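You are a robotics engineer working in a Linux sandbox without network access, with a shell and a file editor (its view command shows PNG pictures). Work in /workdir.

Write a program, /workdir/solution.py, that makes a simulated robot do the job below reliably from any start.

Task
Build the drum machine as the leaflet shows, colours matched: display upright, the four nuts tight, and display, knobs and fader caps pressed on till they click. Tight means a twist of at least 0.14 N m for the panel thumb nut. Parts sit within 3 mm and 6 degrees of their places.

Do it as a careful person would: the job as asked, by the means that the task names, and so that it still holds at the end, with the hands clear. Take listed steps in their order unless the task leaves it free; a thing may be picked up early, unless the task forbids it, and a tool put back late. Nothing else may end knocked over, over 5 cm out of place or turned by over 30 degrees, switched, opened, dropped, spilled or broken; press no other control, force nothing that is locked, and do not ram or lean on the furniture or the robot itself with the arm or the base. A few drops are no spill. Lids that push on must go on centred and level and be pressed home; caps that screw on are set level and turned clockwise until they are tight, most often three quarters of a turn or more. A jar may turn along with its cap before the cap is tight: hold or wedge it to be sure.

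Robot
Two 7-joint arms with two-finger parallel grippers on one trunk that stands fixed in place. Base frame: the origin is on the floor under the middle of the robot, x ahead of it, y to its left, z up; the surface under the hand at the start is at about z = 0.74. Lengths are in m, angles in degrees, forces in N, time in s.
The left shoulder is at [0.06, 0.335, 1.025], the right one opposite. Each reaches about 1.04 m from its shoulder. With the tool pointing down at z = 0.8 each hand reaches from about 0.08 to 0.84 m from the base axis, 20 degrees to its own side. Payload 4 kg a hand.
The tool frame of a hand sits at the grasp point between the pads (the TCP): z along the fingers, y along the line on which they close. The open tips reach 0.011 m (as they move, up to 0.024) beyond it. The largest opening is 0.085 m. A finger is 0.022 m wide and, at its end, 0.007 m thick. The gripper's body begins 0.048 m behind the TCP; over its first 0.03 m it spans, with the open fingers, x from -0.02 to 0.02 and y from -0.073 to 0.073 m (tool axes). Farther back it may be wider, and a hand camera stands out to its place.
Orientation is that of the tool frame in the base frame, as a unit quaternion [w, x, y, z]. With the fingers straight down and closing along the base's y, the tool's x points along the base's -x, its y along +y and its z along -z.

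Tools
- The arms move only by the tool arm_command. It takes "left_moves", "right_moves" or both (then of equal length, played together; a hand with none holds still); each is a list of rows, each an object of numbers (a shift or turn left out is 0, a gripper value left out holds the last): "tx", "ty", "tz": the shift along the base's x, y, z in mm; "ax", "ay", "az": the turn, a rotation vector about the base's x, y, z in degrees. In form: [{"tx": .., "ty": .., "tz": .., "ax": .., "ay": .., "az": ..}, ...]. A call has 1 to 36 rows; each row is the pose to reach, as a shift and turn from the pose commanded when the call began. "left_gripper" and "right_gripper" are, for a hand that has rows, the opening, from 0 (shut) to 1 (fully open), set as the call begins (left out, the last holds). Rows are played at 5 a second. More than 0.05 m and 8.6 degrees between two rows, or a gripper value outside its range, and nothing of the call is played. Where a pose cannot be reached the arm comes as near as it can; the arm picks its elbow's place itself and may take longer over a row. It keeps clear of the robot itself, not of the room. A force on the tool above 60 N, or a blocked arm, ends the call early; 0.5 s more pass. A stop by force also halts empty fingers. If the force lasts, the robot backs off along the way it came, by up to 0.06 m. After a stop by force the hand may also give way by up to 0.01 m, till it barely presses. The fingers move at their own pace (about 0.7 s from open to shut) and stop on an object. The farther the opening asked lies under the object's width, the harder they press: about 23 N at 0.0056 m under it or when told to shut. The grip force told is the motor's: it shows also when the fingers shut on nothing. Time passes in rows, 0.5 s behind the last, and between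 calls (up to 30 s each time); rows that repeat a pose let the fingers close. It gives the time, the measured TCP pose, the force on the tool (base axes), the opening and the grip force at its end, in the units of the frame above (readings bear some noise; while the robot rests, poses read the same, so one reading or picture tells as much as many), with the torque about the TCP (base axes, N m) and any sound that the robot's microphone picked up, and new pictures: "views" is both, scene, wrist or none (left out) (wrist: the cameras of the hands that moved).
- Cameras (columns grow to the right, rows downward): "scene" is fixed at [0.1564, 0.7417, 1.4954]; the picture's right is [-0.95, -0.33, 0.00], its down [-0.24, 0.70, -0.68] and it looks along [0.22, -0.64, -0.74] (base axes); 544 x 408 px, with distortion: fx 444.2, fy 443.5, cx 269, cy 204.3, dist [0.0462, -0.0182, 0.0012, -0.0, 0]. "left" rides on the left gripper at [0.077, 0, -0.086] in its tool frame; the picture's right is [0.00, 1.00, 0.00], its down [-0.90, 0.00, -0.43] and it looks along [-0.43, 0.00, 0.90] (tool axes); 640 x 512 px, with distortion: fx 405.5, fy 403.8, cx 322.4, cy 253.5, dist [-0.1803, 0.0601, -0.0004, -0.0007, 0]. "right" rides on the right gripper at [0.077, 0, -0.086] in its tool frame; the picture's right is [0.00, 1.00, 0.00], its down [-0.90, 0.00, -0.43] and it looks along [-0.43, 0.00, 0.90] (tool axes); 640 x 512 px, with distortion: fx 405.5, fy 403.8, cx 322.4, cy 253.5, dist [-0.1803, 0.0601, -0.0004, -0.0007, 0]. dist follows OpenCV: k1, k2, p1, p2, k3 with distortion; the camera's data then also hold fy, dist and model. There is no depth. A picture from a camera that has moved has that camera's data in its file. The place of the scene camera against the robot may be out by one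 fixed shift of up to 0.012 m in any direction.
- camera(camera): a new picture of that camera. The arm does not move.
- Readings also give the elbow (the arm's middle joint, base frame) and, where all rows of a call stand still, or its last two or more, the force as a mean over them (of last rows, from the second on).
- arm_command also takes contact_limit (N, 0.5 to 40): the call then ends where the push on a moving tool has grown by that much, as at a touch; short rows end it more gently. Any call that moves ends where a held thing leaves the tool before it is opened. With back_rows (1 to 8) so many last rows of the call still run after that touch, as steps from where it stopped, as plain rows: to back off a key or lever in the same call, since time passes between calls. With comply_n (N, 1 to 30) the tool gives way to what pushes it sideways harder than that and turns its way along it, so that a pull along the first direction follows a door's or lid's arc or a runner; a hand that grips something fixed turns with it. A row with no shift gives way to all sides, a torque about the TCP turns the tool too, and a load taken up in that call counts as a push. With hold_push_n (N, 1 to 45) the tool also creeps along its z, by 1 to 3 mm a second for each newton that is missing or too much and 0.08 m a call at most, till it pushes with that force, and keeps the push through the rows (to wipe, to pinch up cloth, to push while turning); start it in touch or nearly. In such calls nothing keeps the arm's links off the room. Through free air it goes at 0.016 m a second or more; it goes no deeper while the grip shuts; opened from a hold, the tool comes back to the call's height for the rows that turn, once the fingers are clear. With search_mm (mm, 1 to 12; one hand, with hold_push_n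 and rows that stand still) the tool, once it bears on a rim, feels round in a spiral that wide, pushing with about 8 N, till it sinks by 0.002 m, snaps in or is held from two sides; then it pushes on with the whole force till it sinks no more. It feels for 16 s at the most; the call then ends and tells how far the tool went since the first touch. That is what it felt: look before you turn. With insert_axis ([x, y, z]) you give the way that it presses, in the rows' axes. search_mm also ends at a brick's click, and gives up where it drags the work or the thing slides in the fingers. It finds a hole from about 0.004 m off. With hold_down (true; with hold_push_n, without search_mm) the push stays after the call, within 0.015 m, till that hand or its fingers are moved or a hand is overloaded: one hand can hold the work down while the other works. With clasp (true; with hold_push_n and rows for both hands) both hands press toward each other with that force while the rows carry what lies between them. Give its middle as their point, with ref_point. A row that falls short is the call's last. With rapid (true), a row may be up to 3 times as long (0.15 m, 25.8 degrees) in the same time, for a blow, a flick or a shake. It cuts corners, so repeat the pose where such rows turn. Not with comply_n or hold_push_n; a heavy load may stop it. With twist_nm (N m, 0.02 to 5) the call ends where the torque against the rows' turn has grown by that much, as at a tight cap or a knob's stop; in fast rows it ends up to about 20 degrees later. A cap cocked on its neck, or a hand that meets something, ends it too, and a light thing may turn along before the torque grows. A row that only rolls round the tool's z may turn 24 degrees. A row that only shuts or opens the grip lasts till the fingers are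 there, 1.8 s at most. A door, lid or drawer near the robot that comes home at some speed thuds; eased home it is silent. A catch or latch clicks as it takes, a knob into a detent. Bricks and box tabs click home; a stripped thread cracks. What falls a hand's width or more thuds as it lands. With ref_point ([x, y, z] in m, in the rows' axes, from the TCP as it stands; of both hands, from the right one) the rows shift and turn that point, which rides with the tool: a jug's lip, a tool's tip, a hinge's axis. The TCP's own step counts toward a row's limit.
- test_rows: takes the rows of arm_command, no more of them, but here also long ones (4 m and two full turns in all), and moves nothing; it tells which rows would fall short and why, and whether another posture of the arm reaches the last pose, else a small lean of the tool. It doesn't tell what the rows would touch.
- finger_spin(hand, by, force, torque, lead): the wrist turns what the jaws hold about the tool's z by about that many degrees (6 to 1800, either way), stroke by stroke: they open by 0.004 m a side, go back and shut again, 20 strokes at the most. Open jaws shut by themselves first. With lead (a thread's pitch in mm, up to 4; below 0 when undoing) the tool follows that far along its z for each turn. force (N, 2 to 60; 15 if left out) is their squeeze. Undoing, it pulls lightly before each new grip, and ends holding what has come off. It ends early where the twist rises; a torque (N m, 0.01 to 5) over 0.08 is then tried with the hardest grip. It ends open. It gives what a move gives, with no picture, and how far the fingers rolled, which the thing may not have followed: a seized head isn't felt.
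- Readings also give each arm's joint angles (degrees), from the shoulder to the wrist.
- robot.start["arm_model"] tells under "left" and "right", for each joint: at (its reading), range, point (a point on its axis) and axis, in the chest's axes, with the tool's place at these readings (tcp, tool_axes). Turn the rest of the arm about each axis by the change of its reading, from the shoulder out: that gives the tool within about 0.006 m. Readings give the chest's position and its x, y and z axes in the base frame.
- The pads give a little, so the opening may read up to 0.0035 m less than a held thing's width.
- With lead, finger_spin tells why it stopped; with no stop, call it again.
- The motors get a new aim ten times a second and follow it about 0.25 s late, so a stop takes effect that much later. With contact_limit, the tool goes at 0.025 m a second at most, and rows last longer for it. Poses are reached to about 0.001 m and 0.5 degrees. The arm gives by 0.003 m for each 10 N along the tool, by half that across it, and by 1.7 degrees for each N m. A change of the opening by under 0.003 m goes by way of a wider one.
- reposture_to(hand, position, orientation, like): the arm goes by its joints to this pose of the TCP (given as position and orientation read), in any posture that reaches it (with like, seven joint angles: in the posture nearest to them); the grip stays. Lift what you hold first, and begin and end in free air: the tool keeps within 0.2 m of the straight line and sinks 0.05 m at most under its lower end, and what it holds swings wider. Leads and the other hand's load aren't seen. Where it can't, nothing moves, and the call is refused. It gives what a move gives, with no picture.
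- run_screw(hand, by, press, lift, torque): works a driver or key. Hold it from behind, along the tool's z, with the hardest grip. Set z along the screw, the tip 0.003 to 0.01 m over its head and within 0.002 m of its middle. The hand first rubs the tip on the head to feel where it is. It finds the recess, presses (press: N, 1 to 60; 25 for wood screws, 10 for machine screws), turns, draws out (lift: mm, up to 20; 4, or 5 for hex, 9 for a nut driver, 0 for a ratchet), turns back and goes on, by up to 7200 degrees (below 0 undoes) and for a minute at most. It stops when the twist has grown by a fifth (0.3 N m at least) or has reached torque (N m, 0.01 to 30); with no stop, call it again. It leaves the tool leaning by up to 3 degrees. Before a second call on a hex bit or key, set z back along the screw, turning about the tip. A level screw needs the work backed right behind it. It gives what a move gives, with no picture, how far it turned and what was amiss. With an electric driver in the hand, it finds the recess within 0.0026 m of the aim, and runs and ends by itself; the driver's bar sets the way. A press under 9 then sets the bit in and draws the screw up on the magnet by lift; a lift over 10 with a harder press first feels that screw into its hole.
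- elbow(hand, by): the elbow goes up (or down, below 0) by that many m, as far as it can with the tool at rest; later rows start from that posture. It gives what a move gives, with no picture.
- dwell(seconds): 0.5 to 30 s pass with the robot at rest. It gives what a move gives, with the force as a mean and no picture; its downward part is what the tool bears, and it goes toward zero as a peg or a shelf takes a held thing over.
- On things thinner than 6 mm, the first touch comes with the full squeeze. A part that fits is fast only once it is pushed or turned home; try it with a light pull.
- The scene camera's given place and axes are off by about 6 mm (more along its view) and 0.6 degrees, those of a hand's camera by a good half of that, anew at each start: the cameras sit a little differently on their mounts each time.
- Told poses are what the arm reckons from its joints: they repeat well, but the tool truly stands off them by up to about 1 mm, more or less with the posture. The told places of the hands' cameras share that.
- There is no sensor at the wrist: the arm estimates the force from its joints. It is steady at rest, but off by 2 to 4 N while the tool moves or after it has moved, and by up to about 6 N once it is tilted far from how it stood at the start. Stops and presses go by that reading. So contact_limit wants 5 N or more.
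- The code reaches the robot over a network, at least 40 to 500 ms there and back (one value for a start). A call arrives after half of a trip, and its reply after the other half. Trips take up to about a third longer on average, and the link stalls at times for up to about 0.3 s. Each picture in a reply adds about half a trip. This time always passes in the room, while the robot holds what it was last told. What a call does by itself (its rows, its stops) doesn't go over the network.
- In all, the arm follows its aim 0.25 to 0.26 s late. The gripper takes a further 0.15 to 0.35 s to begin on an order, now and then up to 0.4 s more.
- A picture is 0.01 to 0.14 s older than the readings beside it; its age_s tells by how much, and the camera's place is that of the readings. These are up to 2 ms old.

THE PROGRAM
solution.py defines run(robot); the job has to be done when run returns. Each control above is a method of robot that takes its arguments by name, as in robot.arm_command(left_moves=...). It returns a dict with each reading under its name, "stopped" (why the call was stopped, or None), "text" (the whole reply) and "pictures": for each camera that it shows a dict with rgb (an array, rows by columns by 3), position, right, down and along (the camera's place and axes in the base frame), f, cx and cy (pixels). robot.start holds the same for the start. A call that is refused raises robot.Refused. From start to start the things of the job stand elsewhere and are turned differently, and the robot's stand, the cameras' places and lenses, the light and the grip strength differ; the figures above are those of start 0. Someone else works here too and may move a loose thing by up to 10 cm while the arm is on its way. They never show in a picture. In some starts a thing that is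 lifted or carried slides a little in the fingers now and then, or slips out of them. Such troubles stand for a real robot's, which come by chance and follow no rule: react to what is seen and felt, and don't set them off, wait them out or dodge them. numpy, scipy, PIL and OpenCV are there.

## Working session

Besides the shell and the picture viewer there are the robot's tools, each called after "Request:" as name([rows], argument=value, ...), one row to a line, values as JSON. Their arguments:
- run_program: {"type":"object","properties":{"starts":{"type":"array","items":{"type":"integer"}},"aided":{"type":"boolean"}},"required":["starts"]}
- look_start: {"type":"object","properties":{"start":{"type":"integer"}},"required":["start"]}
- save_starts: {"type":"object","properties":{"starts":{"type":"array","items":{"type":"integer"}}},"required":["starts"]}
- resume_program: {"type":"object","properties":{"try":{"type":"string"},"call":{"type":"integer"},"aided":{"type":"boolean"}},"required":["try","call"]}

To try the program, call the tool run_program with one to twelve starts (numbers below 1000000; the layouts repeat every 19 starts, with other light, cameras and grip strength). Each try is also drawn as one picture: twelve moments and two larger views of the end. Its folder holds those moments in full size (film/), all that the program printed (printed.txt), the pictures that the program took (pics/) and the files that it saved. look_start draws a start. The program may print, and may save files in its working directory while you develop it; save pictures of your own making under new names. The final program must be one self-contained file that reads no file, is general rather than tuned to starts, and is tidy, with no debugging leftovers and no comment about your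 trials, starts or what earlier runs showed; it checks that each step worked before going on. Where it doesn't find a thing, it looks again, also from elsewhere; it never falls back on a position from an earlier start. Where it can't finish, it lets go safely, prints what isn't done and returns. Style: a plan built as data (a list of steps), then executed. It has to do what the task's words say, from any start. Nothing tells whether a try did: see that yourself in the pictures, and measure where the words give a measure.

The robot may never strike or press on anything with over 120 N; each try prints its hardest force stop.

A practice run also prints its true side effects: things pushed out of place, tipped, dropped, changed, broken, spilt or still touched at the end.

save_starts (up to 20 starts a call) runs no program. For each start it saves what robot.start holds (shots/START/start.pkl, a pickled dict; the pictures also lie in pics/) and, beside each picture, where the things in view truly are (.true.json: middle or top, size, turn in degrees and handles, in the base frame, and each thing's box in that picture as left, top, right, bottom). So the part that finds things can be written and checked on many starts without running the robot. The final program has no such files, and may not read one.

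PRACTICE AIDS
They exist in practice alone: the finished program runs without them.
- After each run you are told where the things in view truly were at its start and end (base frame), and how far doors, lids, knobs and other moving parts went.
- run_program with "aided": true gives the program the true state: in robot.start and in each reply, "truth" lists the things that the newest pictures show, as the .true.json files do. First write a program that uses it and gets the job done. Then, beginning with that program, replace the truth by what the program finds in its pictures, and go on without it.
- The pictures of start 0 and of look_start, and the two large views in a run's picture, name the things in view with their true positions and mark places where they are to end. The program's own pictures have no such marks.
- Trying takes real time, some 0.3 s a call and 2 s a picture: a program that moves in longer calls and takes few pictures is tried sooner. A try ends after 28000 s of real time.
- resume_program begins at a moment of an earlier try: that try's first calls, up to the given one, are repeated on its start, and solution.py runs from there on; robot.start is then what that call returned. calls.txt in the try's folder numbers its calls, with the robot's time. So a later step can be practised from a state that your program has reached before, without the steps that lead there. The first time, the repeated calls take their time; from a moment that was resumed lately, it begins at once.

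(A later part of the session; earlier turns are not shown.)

```bash
cd /workdir && sed -n 900,1330p solution.py
```

```text
def signs_seen(views, kind, pose):
    """From -1 to 1: how well the marks on the part's top and underside agree with this pose."""
    agreement, weights = 0.0, 0.3
    for view, sign in itertools.product(views, kind.signs):
        inner, outer = (carry(pose, at_height(patch, sign.z)) for patch in (sign.inner, sign.outer))
        facing = unit(view.eye - inner.mean(0)) @ pose[:3, 2] * (1 if sign.z else -1)
        if facing > 0.2 and view.shows(np.r_[inner, outer]).all():
            tint, light = view.balanced
            image = np.ascontiguousarray(tint[..., 0]) if sign.redness else light
            first, second = (view.sample(image, view.project(points)[None]).mean() for points in (inner, outer))
            share = (first - second) / sign.contrast if sign.contrast else 1 - abs(first - second) / (0.15 if sign.redness else 0.4)
            agreement += facing * (2 * np.clip(share, 0, 1) - 1)
            weights += facing
    return agreement / weights


class Sighting:
    """What a few close pictures show round one place, each laid out on the level plane through it."""
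    STEP, HALF = 0.001, 0.042

    def __init__(self, bench, views, part):
        self.bench, self.views, self.place = bench, views, part.place
        self.low = self.place[:2] - self.HALF
        points = lattice(self.low, self.place[:2] + self.HALF, self.STEP) + Z * self.place[2]
        self.labels = [bench.evidence(view, points, part) for view in views]
        self.lights = [view.sample(view.balanced[1], view.project(points)) for view in views]
        self.neighbours = bench.near(part)
        self.core = np.linalg.norm(points - self.place, axis=-1) < 0.012

    def colours(self):
        """The colours that fill a fair share of the place."""
        counts = np.bincount(np.concatenate([labels[self.core] for labels in self.labels]), minlength=len(LABELS))
        return [colour for colour in range(BLACK, BLUE + 1) if counts[colour] > 0.12 * counts[OTHER:].sum()]

    def votes(self, kind, colour):
        """For each picture, how much each cell speaks for or against being that part."""
        worth = np.full(len(LABELS), -0.6, np.float32)
        worth[[UNSEEN, OTHER, CREAM, BLUE_MAT]] = 0, 0.1, -0.1, -1
        worth[list(kind.accents or [BLACK])] = 0.1 if kind.accents else -0.2
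        worth[colour] = 1
        votes = [worth[labels] for labels in self.labels]
        if colour == BLACK:
            for cells, labels, light in zip(votes, self.labels, self.lights):
                cells[labels == BLUE_MAT] = np.clip((-0.8 - light[labels == BLUE_MAT]) / 0.35, -1, 0.6)
        return votes

    def support(self, votes, corners):
        """The votes within the outline of each of these sets of corners."""
        totals = np.zeros(len(corners))
        for view, cells in zip(self.views, votes):
            rays = corners - view.eye
            flat = view.eye[:2] + rays[..., :2] * (self.place[2] - view.eye[2]) / rays[..., 2:]
            for k, points in enumerate((16 * (flat - self.low)[..., ::-1] / self.STEP).astype(np.int32)):
                mask = cv2.fillConvexPoly(np.zeros_like(cells), cv2.convexHull(points), 1.0, shift=4)
                totals[k] += cells.ravel() @ mask.ravel()
        return totals

    def climb(self, votes, kind, centre, rot, steps):
        """Shifts and turns the part while that gains votes."""
        corners = kind.shape.corners - kind.middle
        for distance, angle in steps:
            moves = [(np.zeros(3), np.eye(3))] + [(axis * distance, np.eye(3)) for axis in (X, Y, Z, -X, -Y, -Z)]
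            moves += [(np.zeros(3), turn(axis, angle)) for axis in (X, Y, Z, -X, -Y, -Z) if angle]
            for _ in range(8):
                totals = self.support(votes, np.array([corners @ (spin @ rot).T + centre + way for way, spin in moves]))
                way, spin = moves[totals.argmax()]
                centre, rot = centre + way, spin @ rot
                if not totals.argmax():
                    break
        return totals.max(), centre, rot

    def outlines(self, kind, colour):
        """A few poses in which the part's outline fits the patch of this colour, with their votes."""
        votes, corners = self.votes(kind, colour), kind.shape.corners - kind.middle
        rots, centre = attitudes(kind), self.place
        some = rots[::1 if kind.turns is None else 5]
        for distance in (0.003, 0.0015):
            rot = some[self.support(votes, corners @ some.transpose(0, 2, 1) + centre).argmax()]
            centre = self.climb(votes, kind, centre, rot, ((distance, 0),))[1]
        totals = self.support(votes, corners @ rots.transpose(0, 2, 1) + centre)
        upright = np.argmax(np.where(rots[:, 2, 2] > 0.99, totals, -np.inf))
        chosen = []
        for k in [upright, *np.argsort(-totals)]:
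            if len(chosen) < 4 and all(abs(rots[k][:, 2] @ rots[other][:, 2]) < 0.8 for other in chosen):
                chosen.append(k)
        found = [self.climb(votes, kind, centre, rots[k], ((0.0015, 10), (0.0007, 5))) for k in chosen]
        found.append(self.climb(votes, kind, centre, rots[upright], ((0.0007, 0),)))
        return [(total, kind, colour, frame(rot, at - rot @ kind.middle)) for total, at, rot in found]

    def afloat(self, kind, pose):
        """How far a part in this pose keeps from all that could bear it."""
        points = carry(pose, np.r_[kind.shape.points, np.outer((0, 1, 2), kind.middle)])
        depths = [solid.depth(carry(inverse(thing.pose), points)).max() for thing in self.neighbours for solid in thing.kind.shape.solids]
        return -max([self.bench.sunk(points, 0.003), *depths])

    def judge(self, kind, colour, pose, most):
        """Fits the edges from this pose on; gives a merit and the part."""
        pose, edges = track(self.views, kind.shape, pose, (5, 3, 2, 1.5), FREE, self.neighbours)
        corners = carry(pose, kind.shape.corners)
        filled = self.support(self.votes(kind, colour), corners[None])[0] / most
        off = max(self.bench.sunk(corners), self.afloat(kind, pose))
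        merit = filled + edges + 0.25 * signs_seen(self.views, kind, pose) - np.clip((off - 0.0012) / 0.008, 0, 0.35)
        return merit, edges, Thing(kind, pose, colour)

    def verdicts(self):
        guesses = [guess for colour in self.colours() for kind in SMALL_KINDS if colour in kind.colours for guess in self.outlines(kind, colour)]
        most = max((guess[0] for guess in guesses), default=0)
        verdicts, tried = [], []
        for total, kind, colour, guess in sorted(guesses, key=lambda guess: -guess[0]):
            least = max((0.65 if tilt(guess) < 1 else 0.8) * most, 60 * len(self.views))
            for pose in lookalikes(kind, guess) if total > least else ():
                if not any(kind is other and alike(kind, pose, earlier, 0.002, 9) for other, earlier in tried):
                    tried.append((kind, pose))
                    verdicts.append(self.judge(kind, colour, pose, most))
        return sorted((verdict for verdict in verdicts if not self.bench.buries(verdict[2].place)), key=lambda verdict: -verdict[0])

    def recognise(self):
        """The small part that explains the pictures best, or None; and whether that is beyond doubt."""
        verdicts = self.verdicts()
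        if not verdicts:
            return None, not self.colours()
        merit, edges, part = verdicts[0]
        if merit < 1.1 or edges < 0.24:
            return None, False
        rivals = [other for other, _, rival in verdicts if rival.kind is not part.kind or not alike(part.kind, part.pose, rival.pose, 0.003, 12)]
        pose = squared_up(part.kind, part.pose)
        part.pose = shift(z=np.clip(self.bench.sunk(carry(pose, part.kind.shape.corners)), 0, 0.002)) @ pose
        part.breadth = np.sqrt(part.kind.size[:2].prod())
        return part, edges > 0.35 and merit - max(rivals, default=0) > 0.15


def squared_up(kind, pose):
    """The pose set level if it nearly is; a round part is also turned so that its x is level."""
    if tilt(pose) < 7:
        rot = level(pose)[:3, :3]
    elif kind.turns is None:
        across = unit(np.cross(Z, pose[:3, 2]))
        rot = np.c_[across, np.cross(pose[:3, 2], across), pose[:3, 2]]
    else:
        rot = pose[:3, :3]
    return frame(rot, carry(pose, kind.middle) - rot @ kind.middle)


def alike(kind, a, b, distance, angle):
    """Whether two poses of a part differ by no more than this, its symmetry aside."""
    if kind.turns is None:
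        off = tilt(inverse(a) @ b)
    else:
        off = min(gap(a @ frame(turn(Z, spin)), b)[1] for spin in kind.turns)
    return off < angle and np.linalg.norm(carry(a, kind.middle) - carry(b, kind.middle)) < distance


# ---------------------------------------------------------------- room for the hand

class Relief:
    """The height of all that is known, seen from above, with a cell for each mm."""

    def __init__(self, bench, without=None, bold=False):
        size = tuple(((AREA[1] - AREA[0]) / MM).round().astype(int)[::-1])
        slope = 2 * bench.STEP * cv2.distanceTransform(bench.clutter.astype(np.uint8), cv2.DIST_L2, 3)
        self.heights = bench.table + cv2.resize(np.where(bench.clutter, np.minimum(0.02 + slope, 0.3), 0), size).astype(np.float32)
        things = [*bench.rests.values(), *bench.known(without)]
        bodies = [carry(thing.pose, solid.corners) for thing in things for solid in thing.kind.shape.solids]
        bodies.append(carry(bench.mat.pose, at_height(MAT_RIM, 0)))
        for part in bench.parts:
            if part.kind is None and part is not without:
                bodies.append(at_height(circle(1.3 * part.breadth / MM + 4), 14) + part.place)
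        for corners in sorted(bodies, key=lambda corners: corners[:, 2].max()):
            outline = cv2.convexHull((16 * (corners[:, 1::-1] - AREA[0, ::-1]) / MM).astype(np.int32))
            cv2.fillConvexPoly(self.heights, outline, float(corners[:, 2].max()), shift=4)
        self.close = (cv2.erode if bold else cv2.dilate)(self.heights, disc(3))
        self.wide = cv2.dilate(self.heights, disc(7 if bold else 15))

    def under(self, points, heights):
        cells = np.clip(((points[..., :2] - AREA[0]) / MM).round().astype(int), 0, np.array(heights.shape) - 1)
        return heights[cells[..., 0], cells[..., 1]]

    def clearance(self, tool, width):
        """How far the hand stays over everything at this pose and opening."""
        fingers, body = (carry(tool, points) for points in finger_skins(round(width / MM)))
        return min((fingers[:, 2] - self.under(fingers, self.close)).min(), (body[:, 2] - self.under(body, self.wide)).min() - 0.004)


# ---------------------------------------------------------------- the arms

DOWN = np.diag([-1.0, 1.0, -1.0])
EASY_POSTURE = np.array([0.0, 30, -15, 90, 0, 60, 0])
ROLL_END = 165
FELL_SHORT = "the arm fell short"


def downward(pos, yaw=0.0, pitch=0.0):
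    """A tool pose that points down. At yaw 0 the camera is on the robot's side; a pitch lowers it."""
    return frame(turn(Z, yaw) @ turn(Y, -pitch) @ DOWN, pos)


class Arm:
    def __init__(self, robot, name):
        self.robot, self.name = robot, name
        self.side = 1 if name == "left" else -1
        start, model = robot.start, robot.start["arm_model"][name]
        chest = frame(np.array(start["chest axes"]).T, start["chest position"])
        self.zero, self.limits = np.array(model["at"]), np.array(model["range"])
        self.pivots, self.axes = carry(chest, model["point"]), unit(model["axis"]) @ chest[:3, :3].T
        self.home = chest @ frame(Rotation.from_matrix(np.array(model["tool_axes"]).T).as_matrix(), model["tcp"])
        self.shoulder, self.length = self.pivots[1], np.linalg.norm(self.home[:3, 3] - self.pivots[5])
        self.solved, self.snaps = {}, 0
        self.barred = []        # places that the wrist has not got to
        self.pairs, self.bias, self.aim = [], np.zeros(3), np.eye(4)
        self.mount_error, self.cast = np.eye(4), np.zeros(2)
        self.read(start)
        self.aim, self.steady = self.pose, 3

    def align(self, told, camera):
        """Fits the camera's place on the tool, and the fixed shift between the told places of the two."""
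        self.pairs.append((told, camera))
        slopes = np.concatenate([np.c_[tool[:3, :3], np.eye(3)] for tool, _ in self.pairs] + [np.diag([0, 0, 0, 0.2, 0.2, 1])[3:]])
        ways = np.concatenate([(eye - tool)[:3, 3] for tool, eye in self.pairs] + [np.zeros(3)])
        place, bias = np.linalg.lstsq(slopes, ways, rcond=None)[0].reshape(2, 3)
        rot = Rotation.from_matrix([tool[:3, :3].T @ eye[:3, :3] for tool, eye in self.pairs]).mean().as_matrix()
        self.mount, self.aim, self.bias = frame(rot, place), shift(*bias - self.bias) @ self.aim, bias

    def read(self, reply):
        w, x, y, z = reply[f"{self.name}_orientation"]
        told = frame(Rotation.from_quat([x, y, z, w]).as_matrix(), reply[f"{self.name}_position"])
        if self.name in reply["pictures"]:
            self.align(told, camera_frame(reply["pictures"][self.name]))
        self.pose = shift(*self.bias) @ told
        self.joints = np.array(reply[f"{self.name}_joint angles"])
        self.force = np.array(reply[f"{self.name}_contact_force"])
        self.width = reply[f"{self.name}_grip_width"]
        self.snaps += any(line.startswith("heard") and ("snap" in line or "click" in line) for line in reply["text"].splitlines())
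        self.reply = reply

    def take(self, reply):
        self.read(reply)
        if "left the tool" in reply["text"]:
            self.aim, self.steady = self.pose, 0
            raise Setback("what the hand held has slipped out")

    def call(self, control, **arguments):
        try:
            self.take(getattr(self.robot, control)(**arguments))
        except self.robot.Refused as refusal:
            raise Setback(f"{control} was refused: {refusal}") from None

    def chain(self, joints):
        """The tool's pose, and each joint's pivot and axis, at these joint angles."""
        total, pivots, axes = np.eye(4), [], []
        for pivot, axis, angle in zip(self.pivots, self.axes, np.radians(joints - self.zero)):
            pivots.append(carry(total, pivot))
            axes.append(total[:3, :3] @ axis)
            rot = cv2.Rodrigues(axis * angle)[0]
            total = total @ frame(rot, pivot - rot @ pivot)
        return total @ self.home, np.array(pivots), np.array(axes)

    def wrist(self, pose):
        return pose[:3, 3] - pose[:3, 2] * self.length

    def stretch(self, pose):
        return np.linalg.norm(self.wrist(pose) - self.shoulder)

    def reaches(self, pose):
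        """Whether the wrist is not too far from the shoulder, and keeps off it, off the trunk and off the other arm."""
        x, y, _ = wrist = self.wrist(pose)
        clear = (x > 0.16 or y * self.side > 0.5) and np.hypot(x - self.shoulder[0], y + self.shoulder[1]) > 0.14
        return clear and 0.262 < self.stretch(pose) < 0.722 and all(np.linalg.norm(wrist - other) > 0.06 for other in self.barred)

    def facing(self, point):
        """The yaw that puts the camera on the far side of this point, with the wrist in the middle of its range."""
        return np.degrees(np.arctan2(point[1] - self.shoulder[1], point[0] - self.shoulder[0])) + 180

    def at_ease(self, pose):
        """The pose shifted, on its level, away from the ends of the arm's reach."""
        way = self.wrist(pose) - self.shoulder
        radius, most = np.linalg.norm(way[:2]), np.sqrt(max(0.12, 0.70 ** 2 - way[2] ** 2))
        return shift(*way[:2] * (np.clip(radius, 0.29, most) / radius - 1)) @ pose

    def solve(self, tip, axis):
        """Joint angles with the elbow up that put the TCP and the tool's z there, and the pose that they give."""
        joints = EASY_POSTURE.copy()
        for count in range(60):
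            tool, pivots, axes = self.chain(joints)
            error = np.r_[tip - tool[:3, 3], 0.3 * np.cross(tool[:3, 2], axis)]
            if np.linalg.norm(error) < 3e-4 and count > 8:
                return joints, tool
            swing = axes - np.outer(axes @ tool[:3, 2], tool[:3, 2])
            slopes = np.c_[np.cross(axes, tool[:3, 3] - pivots), 0.3 * swing][:6].T
            solver = slopes.T @ np.linalg.inv(slopes @ slopes.T + 1e-5 * np.eye(6))
            wish = np.radians(EASY_POSTURE - joints)[:6] * [0, 0, 0.5, 0, 0.05, 0] * (count < 12)
            step = solver @ (error - slopes @ wish) + wish
            joints[:6] += np.degrees(step / max(1, np.abs(step).max() / 0.35))
        return None

    def posture(self, pose, reserve=0):
        """Joint angles that reach the pose well within the limits, and so many degrees more, or None."""
        if not self.reaches(pose):
            return None
        key = tuple((pose[:3, 2:] * [100, 250]).round().ravel())
        if key not in self.solved:
            self.solved[key] = self.solve(pose[:3, 3], pose[:3, 2])
        if self.solved[key] is None:
            return None
        joints, tool = self.solved[key]
        joints = np.r_[joints[:6], self.side * heading(inverse(tool) @ pose)]
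        margins = np.array([3, 3, 3, 2, 3, 3, 10]) + reserve
        return joints if ((joints > self.limits[:, 0] + margins) & (joints < self.limits[:, 1] - margins)).all() else None

    @staticmethod
    def is_plain(joints):
        """Whether the elbow is up and the wrist well bent, so that straight moves go smoothly."""
        return joints[1] < 85 and abs(joints[2]) < 100 and abs(joints[4]) < 70 and joints[5] > 12

    def vantage(self, point, distance, yaw, pitch=0.0):
        """The tool pose from which the point shows in the upper, free part of the picture."""
        pose = downward((0, 0, 0), yaw, pitch)
        return shift(*(point - carry(pose @ self.mount, unit([0, -0.2, 1]) * distance))) @ pose

    def swing_to(self, pose, joints):
        """Goes to the pose by the joints, in the posture nearest to these; gives the reason for a stop, or None."""
        x, y, z, w = Rotation.from_matrix(pose[:3, :3]).as_quat()
        try:
            self.take(self.robot.reposture_to(
                hand=self.name, position=(pose[:3, 3] - self.bias).tolist(), orientation=[w, x, y, z], like=joints.tolist()))
        except self.robot.Refused:
            return FELL_SHORT
        self.aim, self.steady = self.pose, 1
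        return self.reply["stopped"]

    def route(self, start, end, joints):
        """Poses between these two that turn the way round for which the wrist has room; `joints` is the last posture."""
        roll = self.side * (joints[6] - self.joints[6])
        unrolled = end @ frame(turn(Z, -roll))

        def between(share):
            return blend(start, unrolled, share) @ frame(turn(Z, roll * share))

        count = int(max(gap(start, end)[0] / 0.045, 20 * gap(start, between(0.05))[1] / 8)) + 1
        return [between(k / count) for k in range(count + 1)]

    def path(self, poses, stride):
        path, last = [], self.aim
        for pose in poses:
            distance, angle = gap(last, pose)
            only_roll = distance < 5e-4 and last[:3, 2] @ pose[:3, 2] > 1 - 1e-7
            count = int(max(1, np.ceil(distance / stride), np.ceil(angle / (22 if only_roll else 8.4))))
            path += [blend(last, pose, (k + 1) / count) for k in range(count)]
            last = pose
        return path

    def rows(self, path):
        rows, last = [], np.zeros(3)
        for pose in path:
            spin = turn_vector(pose[:3, :3] @ self.aim[:3, :3].T)
            last = min(spin, spin - 360 * unit(spin), key=lambda option: np.linalg.norm(option - last))
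            rows.append(dict(zip(("tx", "ty", "tz", "ax", "ay", "az"), np.r_[(pose[:3, 3] - self.aim[:3, 3]) / MM, last].tolist())))
        return rows

    def go(self, *poses, width=None, stride=0.048, look=False, **options):
        """Moves through the poses; gives the reason for a stop, or None."""
        path, stop = self.path(poses or [self.aim], stride), None
        while path and not stop:
            part, path = path[:36], path[36:]
            order = {f"{self.name}_moves": self.rows(part)}
            if width is not None:
                order[f"{self.name}_gripper"] = float(np.clip(width / STROKE, 0, 1))
            if look and not path:
                order["views"] = "wrist"
            self.call("arm_command", **order, **options)
            stop = self.follow(part[-1], "hold_push_n" in options)
        return stop

    def follow(self, wanted, pressing):
        """Keeps track of the commanded pose, round which the readings scatter; gives the reason for a stop, or None."""
        distance, angle = gap(wanted, self.pose)
        short = not pressing and (distance > (0.009 if self.steady else 0.02) or angle > 4)
        stop = self.reply["stopped"] or (FELL_SHORT if short else None)
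        if stop or pressing:
            self.aim, self.steady = self.pose, 0
        elif np.linalg.norm(self.force) > 7:
            self.aim = wanted
        else:
            self.steady = 1 if distance > 0.002 or angle > 1 else min(self.steady + 1, 6)
            self.aim = nudge(wanted, twist_of(inverse(wanted) @ self.pose) / self.steady)
        return stop

    def move(self, *poses, **options):
        """Moves through free air."""
        stop = self.go(*poses, **options)
        if stop:
            raise Setback(stop)

    def feel(self, *poses, stride=0.005):
        """Moves slowly through the poses till it touches something."""
        for _ in range(2):
            stop = self.go(*poses, stride=stride, contact_limit=9)
            poses = poses[-1:]
            if not stop or gap(self.pose, poses[0])[0] < 0.0015:
                break

    def push(self, force, **options):
        """Presses along the tool with this force."""
        self.go(*[self.aim] * 8, hold_push_n=force, **options)

    def view(self):
        return View(self.reply["pictures"][self.name], self)

    def look(self, pose, **options):
        """Moves to the pose, comes to rest and takes a picture."""
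        self.move(pose, pose, pose, look=True, **options)
        return self.view()

    def roll(self, by, **options):
        """Rolls the tool about its z, clockwise as seen from behind; gives the reason for a stop, or None."""
        count = int(abs(by) / 21) + 1
        return self.go(*(self.aim @ frame(turn(Z, by * (k + 1) / count)) for k in range(count)), **options)

    def stroke(self, opening):
        """Turns what lies between the jaws as far as the wrist goes; gives the angle, or 0 if it resists."""
        self.move(width=opening)
        self.roll(-ROLL_END - self.side * self.joints[6])
        self.move(width=0)
        by = min(ROLL_END - self.side * self.joints[6], 2 * ROLL_END)
        return 0 if self.roll(by, twist_nm=STIFF) else by

    def spin(self, by, torque):
        """Screws on what lies between the jaws; gives the angle, and whether the twist rose to the torque."""
        self.call("finger_spin", hand=self.name, by=by, force=25, torque=torque, lead=THREAD_PITCH)
        self.aim, self.steady = self.pose, 0
        return abs(self.reply.get("fingers rolled", by)), "twist" in (self.reply["stopped"] or "")
```

```bash
cd /workdir && sed -n 1330,1780p solution.py
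```

```text
        return abs(self.reply.get("fingers rolled", by)), "twist" in (self.reply["stopped"] or "")


# ---------------------------------------------------------------- getting about, and looking

class Rig:
    """Both arms at the bench. One works at a time; the other waits at its side."""

    def __init__(self, robot):
        self.bench = Bench()
        self.arms = [Arm(robot, name) for name in HANDS]
        self.parked, self.overview = set(), []
        self.offsets = itertools.cycle([(0.0, 0.0), (0.03, -0.05), (-0.02, 0.05)])
        self.studied, self.decoys = [], []      # places that were looked at closely, and those where nothing was
        self.shunned = []                       # tool poses at which a grip has failed

    def raised(self, pose, extra=0.0):
        """The pose raised till the hand and what it holds clear everything on the mat."""
        lowest = min(carry(pose, points)[:, 2].min() for points in finger_skins(20))
        return shift(z=max(0.0, self.bench.ceiling + 0.02 + extra - lowest)) @ pose

    def overhead(self, arm, pose, extra=0.0):
        """The pose raised, and drawn back from the leaflet and from the ends of the arm's reach."""
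        pose = self.raised(pose, extra)
        if self.bench.mat and pose[2, 3] < self.bench.table + 0.28:
            farthest = max(pose[0, 3], arm.wrist(pose)[0] - 0.05)
            pose = shift(x=min(0.0, self.bench.mat.pose[0, 3] + 0.10 - farthest)) @ pose
        return arm.at_ease(pose)

    def way_over(self, arm, pose, joints):
        """Poses that lead up from where the hand is, and straight over everything to above the pose."""
        way = arm.route(self.overhead(arm, arm.aim), self.overhead(arm, pose), joints)
        return [self.raised(arm.aim), *(self.overhead(arm, step) for step in way)]

    def swing_over(self, arm, pose, joints):
        """Takes the hand above the pose by the joints, or straight if they find no way; gives the reason for a stop, or None."""
        swing = partial(arm.swing_to, self.overhead(arm, pose, 0.06), joints)
        stop = arm.go(self.raised(arm.aim), self.overhead(arm, arm.aim, 0.06))
        if stop in (None, FELL_SHORT):
            stop = swing()
        if stop == FELL_SHORT:
            stop = arm.go(*self.way_over(arm, pose, joints))
        return swing() if stop == FELL_SHORT else stop

    def travel(self, arm, pose, **options):
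        """Takes the hand up, over everything, and straight down to the pose."""
        joints = arm.posture(pose)
        if joints is None:
            raise Setback("the place is out of reach")
        ending = [self.raised(pose)] * 2 + [blend(self.raised(pose), pose, 0.6)] + [pose] * 3
        stop = FELL_SHORT
        if arm.is_plain(arm.joints) and arm.is_plain(joints):
            stop = arm.go(*self.way_over(arm, pose, joints), *ending, **options)
        if stop == FELL_SHORT:
            stop = self.swing_over(arm, pose, joints) or arm.go(*ending, **options)
        if stop:
            arm.barred.append(arm.wrist(pose))
            raise Setback(stop)

    def lift_bars(self):
        """Lets the arms try again for the places that they have not got to."""
        for arm in self.arms:
            arm.barred.clear()

    def park(self, arm):
        """Takes the hand to the arm's own side, with the elbow out of the other arm's way."""
        if arm not in self.parked:
            pose = downward((0.30, 0.58 * arm.side, self.bench.table + 0.29), 180 + 45 * arm.side)
            self.travel(arm, pose)
            if arm.joints[2] > 30:
                arm.swing_to(pose, arm.posture(pose))
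            self.parked.add(arm)

    def look_from(self, arm, pose, width=None):
        """Takes this hand to the pose, with the other out of the way, and gives its picture."""
        for other in self.arms:
            if other is not arm:
                self.park(other)
        self.parked.discard(arm)
        self.travel(arm, pose, width=width, look=True)
        return arm.view()

    def arms_for(self, *points):
        """The arms, the best one for working at these points first."""
        def strain(arm):
            stretches = np.array([arm.stretch(downward(point + Z * 0.03)) for point in points])
            return 100 * np.maximum(np.abs(stretches - 0.485) - 0.215, 0).sum() + 0.5 * (arm in self.parked) + stretches.mean()
        return sorted(self.arms, key=strain)

    def outlooks(self, point, distance, rolls, arms):
        """An arm, and poses of it that differ by a roll of the wrist and show the point from as many sides."""
        relief = Relief(self.bench)
        for lean, arm, extra in itertools.product((0, -10, 10, -20, 20, -30, 30, -40), arms, (0, 0.02, 0.04, 0.07)):
            middle = downward(point, arm.facing(point), lean) @ shift(z=-distance - extra)
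            sense = 1 if arm.side * arm.joints[6] * rolls[0] > 0 else -1
            poses = [middle @ frame(turn(Z, sense * roll)) for roll in rolls]
            if all(arm.posture(pose) is not None and relief.clearance(pose, STROKE) > 0.012 for pose in poses):
                return arm, poses
        raise Setback("no hand can look at that place")

    def look_round(self, point, distance, rolls, arms):
        """Pictures of the point from several sides, each taken when it is asked for."""
        arm, poses = self.outlooks(point, distance, rolls, arms)
        yield self.look_from(arm, poses[0], STROKE)
        for pose in poses[1:]:
            yield arm.look(pose)

    def survey(self):
        """Takes pictures of the whole working area, each time from a little elsewhere, and finds the large things in them."""
        self.overview, offset = [], next(self.offsets)
        for arm in sorted(self.arms, key=lambda arm: arm in self.parked):
            views = []
            for x, y in ((0.66, 0.14), (0.36, 0.14), (0.36, 0.43), (0.66, 0.43)):
                point = np.array([x + offset[0], arm.side * y + offset[1], self.bench.table])
                views.append(self.look_from(arm, arm.at_ease(arm.vantage(point, 0.43, 180, 0 if x < 0.5 else -20)), STROKE))
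            arm.cast = find_cast(views)
            self.overview += views
        self.bench.find_table(self.overview)
        loose = [kind for kind in (BOARD, PANEL, CASE) if self.bench.large.get(kind) not in self.bench.assembly]
        for kind in loose:
            self.bench.find_large(kind, self.overview)
        deck = self.bench.deck
        if not any(deck.spans(self.bench.large[kind].place, 0.05) for kind in loose):
            self.bench.find_large(deck.kind, self.overview)

    def take_stock(self):
        """Notes where small parts lie in the pictures of the last survey."""
        for view in self.overview:
            view.refresh()
        self.bench.find_table(self.overview)
        self.bench.find_large(self.bench.deck.kind, self.overview)
        self.bench.spot_parts(self.overview, *AREA, 0.002)

    def tune_camera(self, hand):
        """Calibrates that hand's camera on the board or the panel, whichever lies nearer."""
        arm = self.arms[HANDS.index(hand)]
        thing = min((self.bench.large[kind] for kind in RAILS), key=lambda thing: np.linalg.norm(thing.place - arm.shoulder))
        point, views = thing.pose[:3, 3], []
        for roll, distance, pitch in ((-135, 0.14, 0), (-70, 0.12, 15), (0, 0.09, -12), (70, 0.10, 0), (135, 0.13, 15)):
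            poses = [downward(point, arm.facing(point), lean) @ frame(turn(Z, roll) @ turn(Y, -pitch)) @ shift(z=-distance)
                     for lean in (0, -10, -20, -30)]
            views += [self.look_from(arm, pose, STROKE) for pose in [pose for pose in poses if arm.posture(pose) is not None][:1]]
        fits = [hunt(view, thing.kind.shape, thing.pose) for view in views]
        good = [(view, pose) for view, (pose, score) in zip(views, fits) if score > 0.45]
        if len(good) < 3 or max(gap(pose, good[0][1])[0] for _, pose in good) > 0.035:
            self.survey()
            raise Setback(f"the {thing.kind.name} is not where it was")
        height = self.bench.mat.pose[2, 3] - RAILS[thing.kind].shape.corners[:, 2].min()
        thing.pose = calibrate(arm, [view for view, _ in good], thing.kind.shape, [pose for _, pose in good], height)
        self.bench.rests[thing.kind].pose = level(thing.pose)

    def measure(self, thing, arms):
        """Looks at a large thing from opposite sides, to learn just where it is now, and where the case under it is."""
        case = self.bench.large[CASE]
        for again in (False, True):
            views = list(self.look_round(thing.pose[:3, 3], 0.13, (-90, 0, 90), arms))
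            if self.bench.follow(thing, views, 0.04):
                if thing not in self.bench.assembly and case.spans(thing.place):
                    self.bench.follow(case, views, 0.01)
                return
            if not again:
                self.survey()
        raise Setback(f"the {thing.kind.name} cannot be made out")

    def search_near(self, point):
        """Looks for small parts round a place where one was moved or dropped."""
        views = list(self.look_round(np.r_[point[:2], self.bench.table], 0.24, (-90, 0, 90), self.arms_for(point)))
        self.bench.spot_parts(views, point[:2] - 0.17, point[:2] + 0.17, 0.0015)

    def study(self, patch, arms):
        """Looks closely at a patch of colour. Gives the part that lies there, which is then known, or None."""
        views, place, deck = [], patch.place, self.bench.deck
        earlier = sum(np.linalg.norm(place - other) < 0.015 for other in self.studied)
        rolls, distance = ((-60, 60, 150), (-125, -5, 115))[earlier % 2], (0.055, 0.07)[earlier // 2 % 2]
        self.studied.append(place)
        self.decoys.append(place)
        for view in self.look_round(place, distance, rolls, arms):
            views.append(view)
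            if len(views) > 1:
                if deck.spans(place):
                    self.bench.follow(deck, views, 0.005)
                part, sure = Sighting(self.bench, views, patch).recognise()
                if sure:
                    break
        self.bench.parts.remove(patch)
        if part:
            self.decoys.pop()
            self.bench.parts = [other for other in self.bench.parts if other.fitted or np.linalg.norm(other.place - part.place) > 0.01]
            self.bench.parts.append(part)
        self.bench.spot_parts(views, place[:2] - 0.06, place[:2] + 0.06, 0.0012)
        if part is None and sure:
            self.decoys.pop()
            self.search_near(place)
            self.decoys.append(place)
        return part

    def suspect(self, place, like):
        """Notes that a part like this one may be at the place, unseen so far."""
        self.decoys.clear()
        self.bench.parts.append(Thing(None, shift(*place), like.colour, like.breadth))

    def is_decoy(self, part):
        """Whether this is a patch at which close looks from all sides have found nothing."""
        return part.kind is None and sum(np.linalg.norm(part.place - decoy) < 0.008 for decoy in self.decoys) > 1

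    def candidates(self, kind, colour, goal, leeway):
        """The loose parts and patches that may be such a part, the likeliest and nearest first."""
        def unlikeness(part):
            if part.kind:
                return -1 if part.kind is kind and part.colour == colour else np.inf
            if self.is_decoy(part):
                return np.inf
            off_colour = 0 if part.colour == colour else 0.5 if part.colour in kind.accents else 2
            return 3 * abs(np.log(part.breadth / np.sqrt(kind.size[:2].prod()))) + off_colour

        parts = [part for part in self.bench.parts if not part.fitted and unlikeness(part) < leeway]
        return sorted(parts, key=lambda part: unlikeness(part) + np.linalg.norm(part.place - goal))

    def find(self, kind, colour, goal):
        """A loose part of this kind and colour, looked at closely. Looks again, and from elsewhere, till there is one."""
        looks = [], [], [partial(self.search_near, goal)], [self.decoys.clear, self.survey, self.take_stock]
        for leeway, actions in zip((1.3, 2.5, 2.5, 6.0), looks):
            for action in actions:
                action()
            for _ in range(10):
                parts = self.candidates(kind, colour, goal, leeway)
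                if not parts:
                    break
                if parts[0].kind:
                    return parts[0]
                self.study(parts[0], self.arms_for(parts[0].place, goal))
        raise Setback(f"no {kind.name} of that colour is in sight")

    def lettering(self, case):
        """Whether the wall that is the front one in this pose of the case bears the name."""
        first, last, y, z = NAME_ON_CASE
        wall = carry(case, at_height(np.c_[np.arange(first, last, 0.5), np.full(2 * (last - first), y)], z))
        before = wall.mean(0) - 0.05 * case[:3, 1]
        for view in self.look_round(before, 0.075, (-130, -40, 40, 130), self.arms_for(before)):
            if unit(view.eye - wall.mean(0)) @ -case[:3, 1] > 0.3 and view.shows(wall).mean() > 0.7:
                light = view.sample(view.balanced[1], view.project(wall[view.shows(wall)])[None])[0]
                return np.median(np.ptp(np.lib.stride_tricks.sliding_window_view(light, 14), axis=1)) > 0.22
        raise Setback("the wall of the case cannot be seen")


# ---------------------------------------------------------------- choosing hand and grip

STANDOFF, HOVER = 0.05, 0.032       # how far off the hand looks before it takes a thing, and before it seats one
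SPARE, TIGHT_SPARE = 0.008, 0.0045  # how much wider than the thing the jaws stand
LEAST_ROOM, LONGEST_DROP = 0.0008, 0.0045
STEEPEST, MOST_LEAN = 56, 10        # how far the hand may lean with a small part, and with board or panel
HOLDS = [(depth * MM, slide * MM) for depth in (5, 3, 1.5, -1) for slide in (0, 3, -3, 6, -6)]


@dataclass(eq=False)
class Grip:
    pose: np.ndarray        # of the tool, in the thing's frame
    width: float            # between the jaws when they hold
    span: float             # of all that they have to pass
    cost: float = 0.0


@dataclass
class Visit:
    """The hand at one pose."""
    cost: float
    opening: float
    roll: float


@dataclass
class Move:
    thing: Thing
    arm: Arm
    grip: Grip
    take: Visit
    give: Visit
    goal: np.ndarray
    seating: bool
    lifted: bool = False

    def holds_at(self, width):
        least = max(0.0012, self.grip.width - 0.003) if self.seating else 0.008
        return least < width < self.grip.span + 0.002

    @property
    def cost(self):
        rolling = abs(self.take.roll - self.arm.joints[6]) + abs(self.give.roll - self.take.roll)
        return self.grip.cost + self.take.cost + self.give.cost + rolling / 300


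@cache
def square_grips(kind):
    """The grips from above with which a thing can go into its place. Board and panel allow a lean, which adds to the reach."""
    ways = [(0, 0.0)] + [(0, 0.0025)] * (kind in SMALL_KINDS)
    ways += [(lean, 0.011 * np.sin(np.radians(abs(lean))) - 0.0008) for lean in (5, -5, MOST_LEAN, -MOST_LEAN) if kind in RAILS]
    best = next(iter(kind.grips.values()))
    return [Grip(frame(turn(Z, spin) @ DOWN @ turn(Y, lean), np.array(kind.tips) * MM + Z * lift) @ shift(z=-tip_reach(width)),
                 width, width, 600 * lift + 0.13 * abs(lean) + (width != best))
            for spin, width in kind.grips.items() for lean, lift in ways]


@cache
def slanted_holds(kind, upward):
    """Ways to hold a small part and lay it flat, with its z up (1), level (0) or down (-1).

    Each is the tool's rotation in the part's frame, the width between the jaws, and the part's rotation as it then lies.
    """
    jaws = [(turn(Z, spin) @ DOWN, width) for spin, width in kind.grips.items()]
    jaws += [(turn(X, side) @ DOWN, kind.size[2]) for side in (-90, 90)]
    found = []
    for (base, width), quarter in itertools.product(jaws, range(0, 360, 90)):
        lying = DOWN @ turn(Y, quarter) @ base.T
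        if round(lying[2, 2]) == upward:
            found += [(base @ turn(Y, lean - quarter), width, lying) for lean in np.arange(-45, 53, 7.5)]
    return found


def rough_holds(kind, pose):
    """Ways to hold a small part from above however it lies, across each of its narrowest widths."""
    lying, found = pose[:3, :3], []
    for lean in (0, 15, -15, 30, -30, 45, -45):
        rots = [lying.T @ downward(np.zeros(3), yaw, lean)[:3, :3] for yaw in range(0, 360, 15)]
        widths = [np.ptp(kind.shape.corners @ rot[:, 1]) for rot in rots]
        found += [(rot, width, lying) for rot, width in zip(rots, widths) if width < min(widths) + 0.009]
    return sorted(found, key=lambda hold: round(hold[1], 3))


def slanted_grips(kind, rot, width, lying):
    """Grips in this direction, the deepest first, each with the part's pose over the spot where it is let go.

    The fingers keep off a flange, or else take a good length of it.
    """
    corners = kind.shape.corners
    across = corners @ rot[:, 1]
    centre = kind.core + rot[:, 1] * ((across.max() + across.min()) / 2 - kind.core @ rot[:, 1])
    flange = kind.shape.points[np.abs((kind.shape.points - centre) @ rot[:, 1]) > width / 2 + 0.0015]
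    laid = frame(lying, -lying @ kind.middle)
    foot = carry(laid, corners)[:, 2].min()
    for depth, slide in HOLDS:
        grip = Grip(frame(rot, centre + rot @ [slide, 0, depth - tip_reach(width)]), width, np.ptp(across))
        x, _, z = carry(inverse(grip.pose), flange).T
        inside = np.minimum(0.011 - np.abs(x), tip_reach(width) - z)
        tips = carry(laid @ grip.pose, finger_skins(round(width / MM))[0])[:, 2].min()
        drop = max(0.0005, foot - tips + 1.5 * LEAST_ROOM)
        if drop < LONGEST_DROP and ((inside < -0.0008).all() or (inside > 0.001).mean() > 0.3):
            yield grip, shift(z=drop - foot) @ laid


def lean_of(tool):
    return 180 - tilt(tool)


class Planner:
    """Plans the way of one thing to its place, by way of stops on the mat where no single grip will do.

    It makes no stop at points for which `reserved` is true. A bold one leaves no room to spare round the fingers,
    and tries again what has failed.
    """

    def __init__(self, rig, thing, reserved=None, bold=False):
        self.rig, self.thing, self.kind = rig, thing, thing.kind
        self.reserved, self.bold, self.least = reserved, bold, 0.0 if bold else LEAST_ROOM
        self.relief, self.rooms, self.visits = Relief(rig.bench, thing, bold), {}, {}

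    def room(self, tool, grip):
        """How much the jaws can stand wider than the thing on the way to this pose, or None."""
        if self.relief.clearance(tool, grip.width) > self.least:
            for spare in (SPARE + 0.006, SPARE, TIGHT_SPARE):
                if all(self.relief.clearance(tool @ shift(z=-back), grip.span + spare) > self.least for back in (0, 0.012, 0.028)):
                    return spare
        return None

    def judge(self, arm, tool, grip, back, key):
        poses = tool, tool @ shift(z=-back), shift(z=HOVER) @ tool
        if lean_of(tool) > STEEPEST or not all(map(arm.reaches, poses)):
            return None
        failures = sum(np.less(gap(tool, other), (0.008, 25)).all() for other in self.rig.shunned)
        if failures > 1 and not self.bold:
            return None
        if key not in self.rooms:
            self.rooms[key] = self.room(tool, grip)
        spare = self.rooms[key]
        postures = [arm.posture(pose, 3) for pose in poses] if spare else [None]
        if any(joints is None for joints in postures):
            return None
        cost = 0.5 * (spare <= SPARE) + (spare < SPARE) + 2 * (not all(map(arm.is_plain, postures))) + 0.4 * (arm in self.rig.parked)
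        cost += 25 * max(0.0, abs(arm.stretch(tool) - 0.49) - 0.19)
        return Visit(cost + 3 * failures, grip.span + min(spare, SPARE), postures[0][6])

    def visit(self, arm, tool, grip, back):
        """What it takes to bring the hand to this pose from that far back, or None if that can't be done."""
        key = (np.round(tool, 4) + 0.0).tobytes(), grip.width, grip.span
        if (arm, key) not in self.visits:
            self.visits[arm, key] = self.judge(arm, tool, grip, back, key)
        return self.visits[arm, key]

    def direct(self, pose, seat):
        """The easiest move from this pose right into the seat, or None."""
        goals = [seat @ frame(turn(Z, spin)) for spin in self.kind.turns or range(0, 360, 30)]
        moves = []
        for arm, grip in itertools.product(self.rig.arms, square_grips(self.kind)):
            take = self.visit(arm, pose @ grip.pose, grip, STANDOFF)
            for goal in goals if take else ():
                give = self.visit(arm, goal @ shift(z=self.kind.rest) @ grip.pose, grip, HOVER)
                if give:
                    moves.append(Move(self.thing, arm, grip, take, give, goal, True))
        return min(moves, key=lambda move: move.cost, default=None)

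    @cached_property
    def spots(self):
        """Free places on the mat; the roomy ones near the part and near the robot's middle come first."""
        bench = self.rig.bench
        points = lattice(*AREA, 0.004) + Z * bench.mat.pose[2, 3]
        bare = np.abs(self.relief.under(points, self.relief.close) - points[..., 2]) < 0.0005
        if self.reserved:
            bare &= ~self.reserved(points)
        room = 0.004 * cv2.distanceTransform(bare.astype(np.uint8), cv2.DIST_L2, 5)
        wanted = (self.thing.place + 2 * np.array([0.40, 0.0, points[0, 0, 2]])) / 3
        merit = np.where(room > 0.024, 12 * np.minimum(room, 0.045) - np.linalg.norm(points - wanted, axis=-1), -np.inf)
        found = []
        while len(found) < 6 and merit.max() > -np.inf:
            found.append(points.reshape(-1, 3)[merit.argmax()])
            merit[np.linalg.norm(points - found[-1], axis=-1) < 0.07] = -np.inf
        return found

    def takes(self, pose, hold):
        """The deepest grip of this hold for which there is room, the part's pose as it is let go, and the hands that can."""
        for grip, laid in slanted_grips(self.kind, *hold):
            tool = pose @ grip.pose
            if not any(arm.reaches(tool) for arm in self.rig.arms):
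                break
            visits = [(arm, self.visit(arm, tool, grip, STANDOFF)) for arm in self.rig.arms]
            found = [(arm, grip, visit, laid) for arm, visit in visits if visit]
            if found:
                return found
        return []

    def detours(self, pose, holds):
        """Hold by hold, the gentlest first, and spot by spot: the moves that lay the part there, the easiest first."""
        def hardship(hold):
            rot, _, lying = hold
            taken = pose[:3, :3] @ rot
            if lean_of(taken) > STEEPEST or abs(taken[2, 1]) > 0.5:
                return np.inf
            spoilt = sum(gap(frame(taken, pose[:3, 3]), other)[1] < 25 for other in failed)
            return round(max(lean_of(taken), lean_of(lying @ rot)) / 30 + 4 * abs(taken[2, 1]) + 0.5 * abs(rot[2, 1]) + spoilt, 2)

        failed = [other for other in self.rig.shunned if gap(other, pose)[0] < 0.04]
        rated = [(hardship(hold), hold) for hold in holds]
        for _, hold in sorted((pair for pair in rated if pair[0] < np.inf), key=lambda pair: pair[0]):
```

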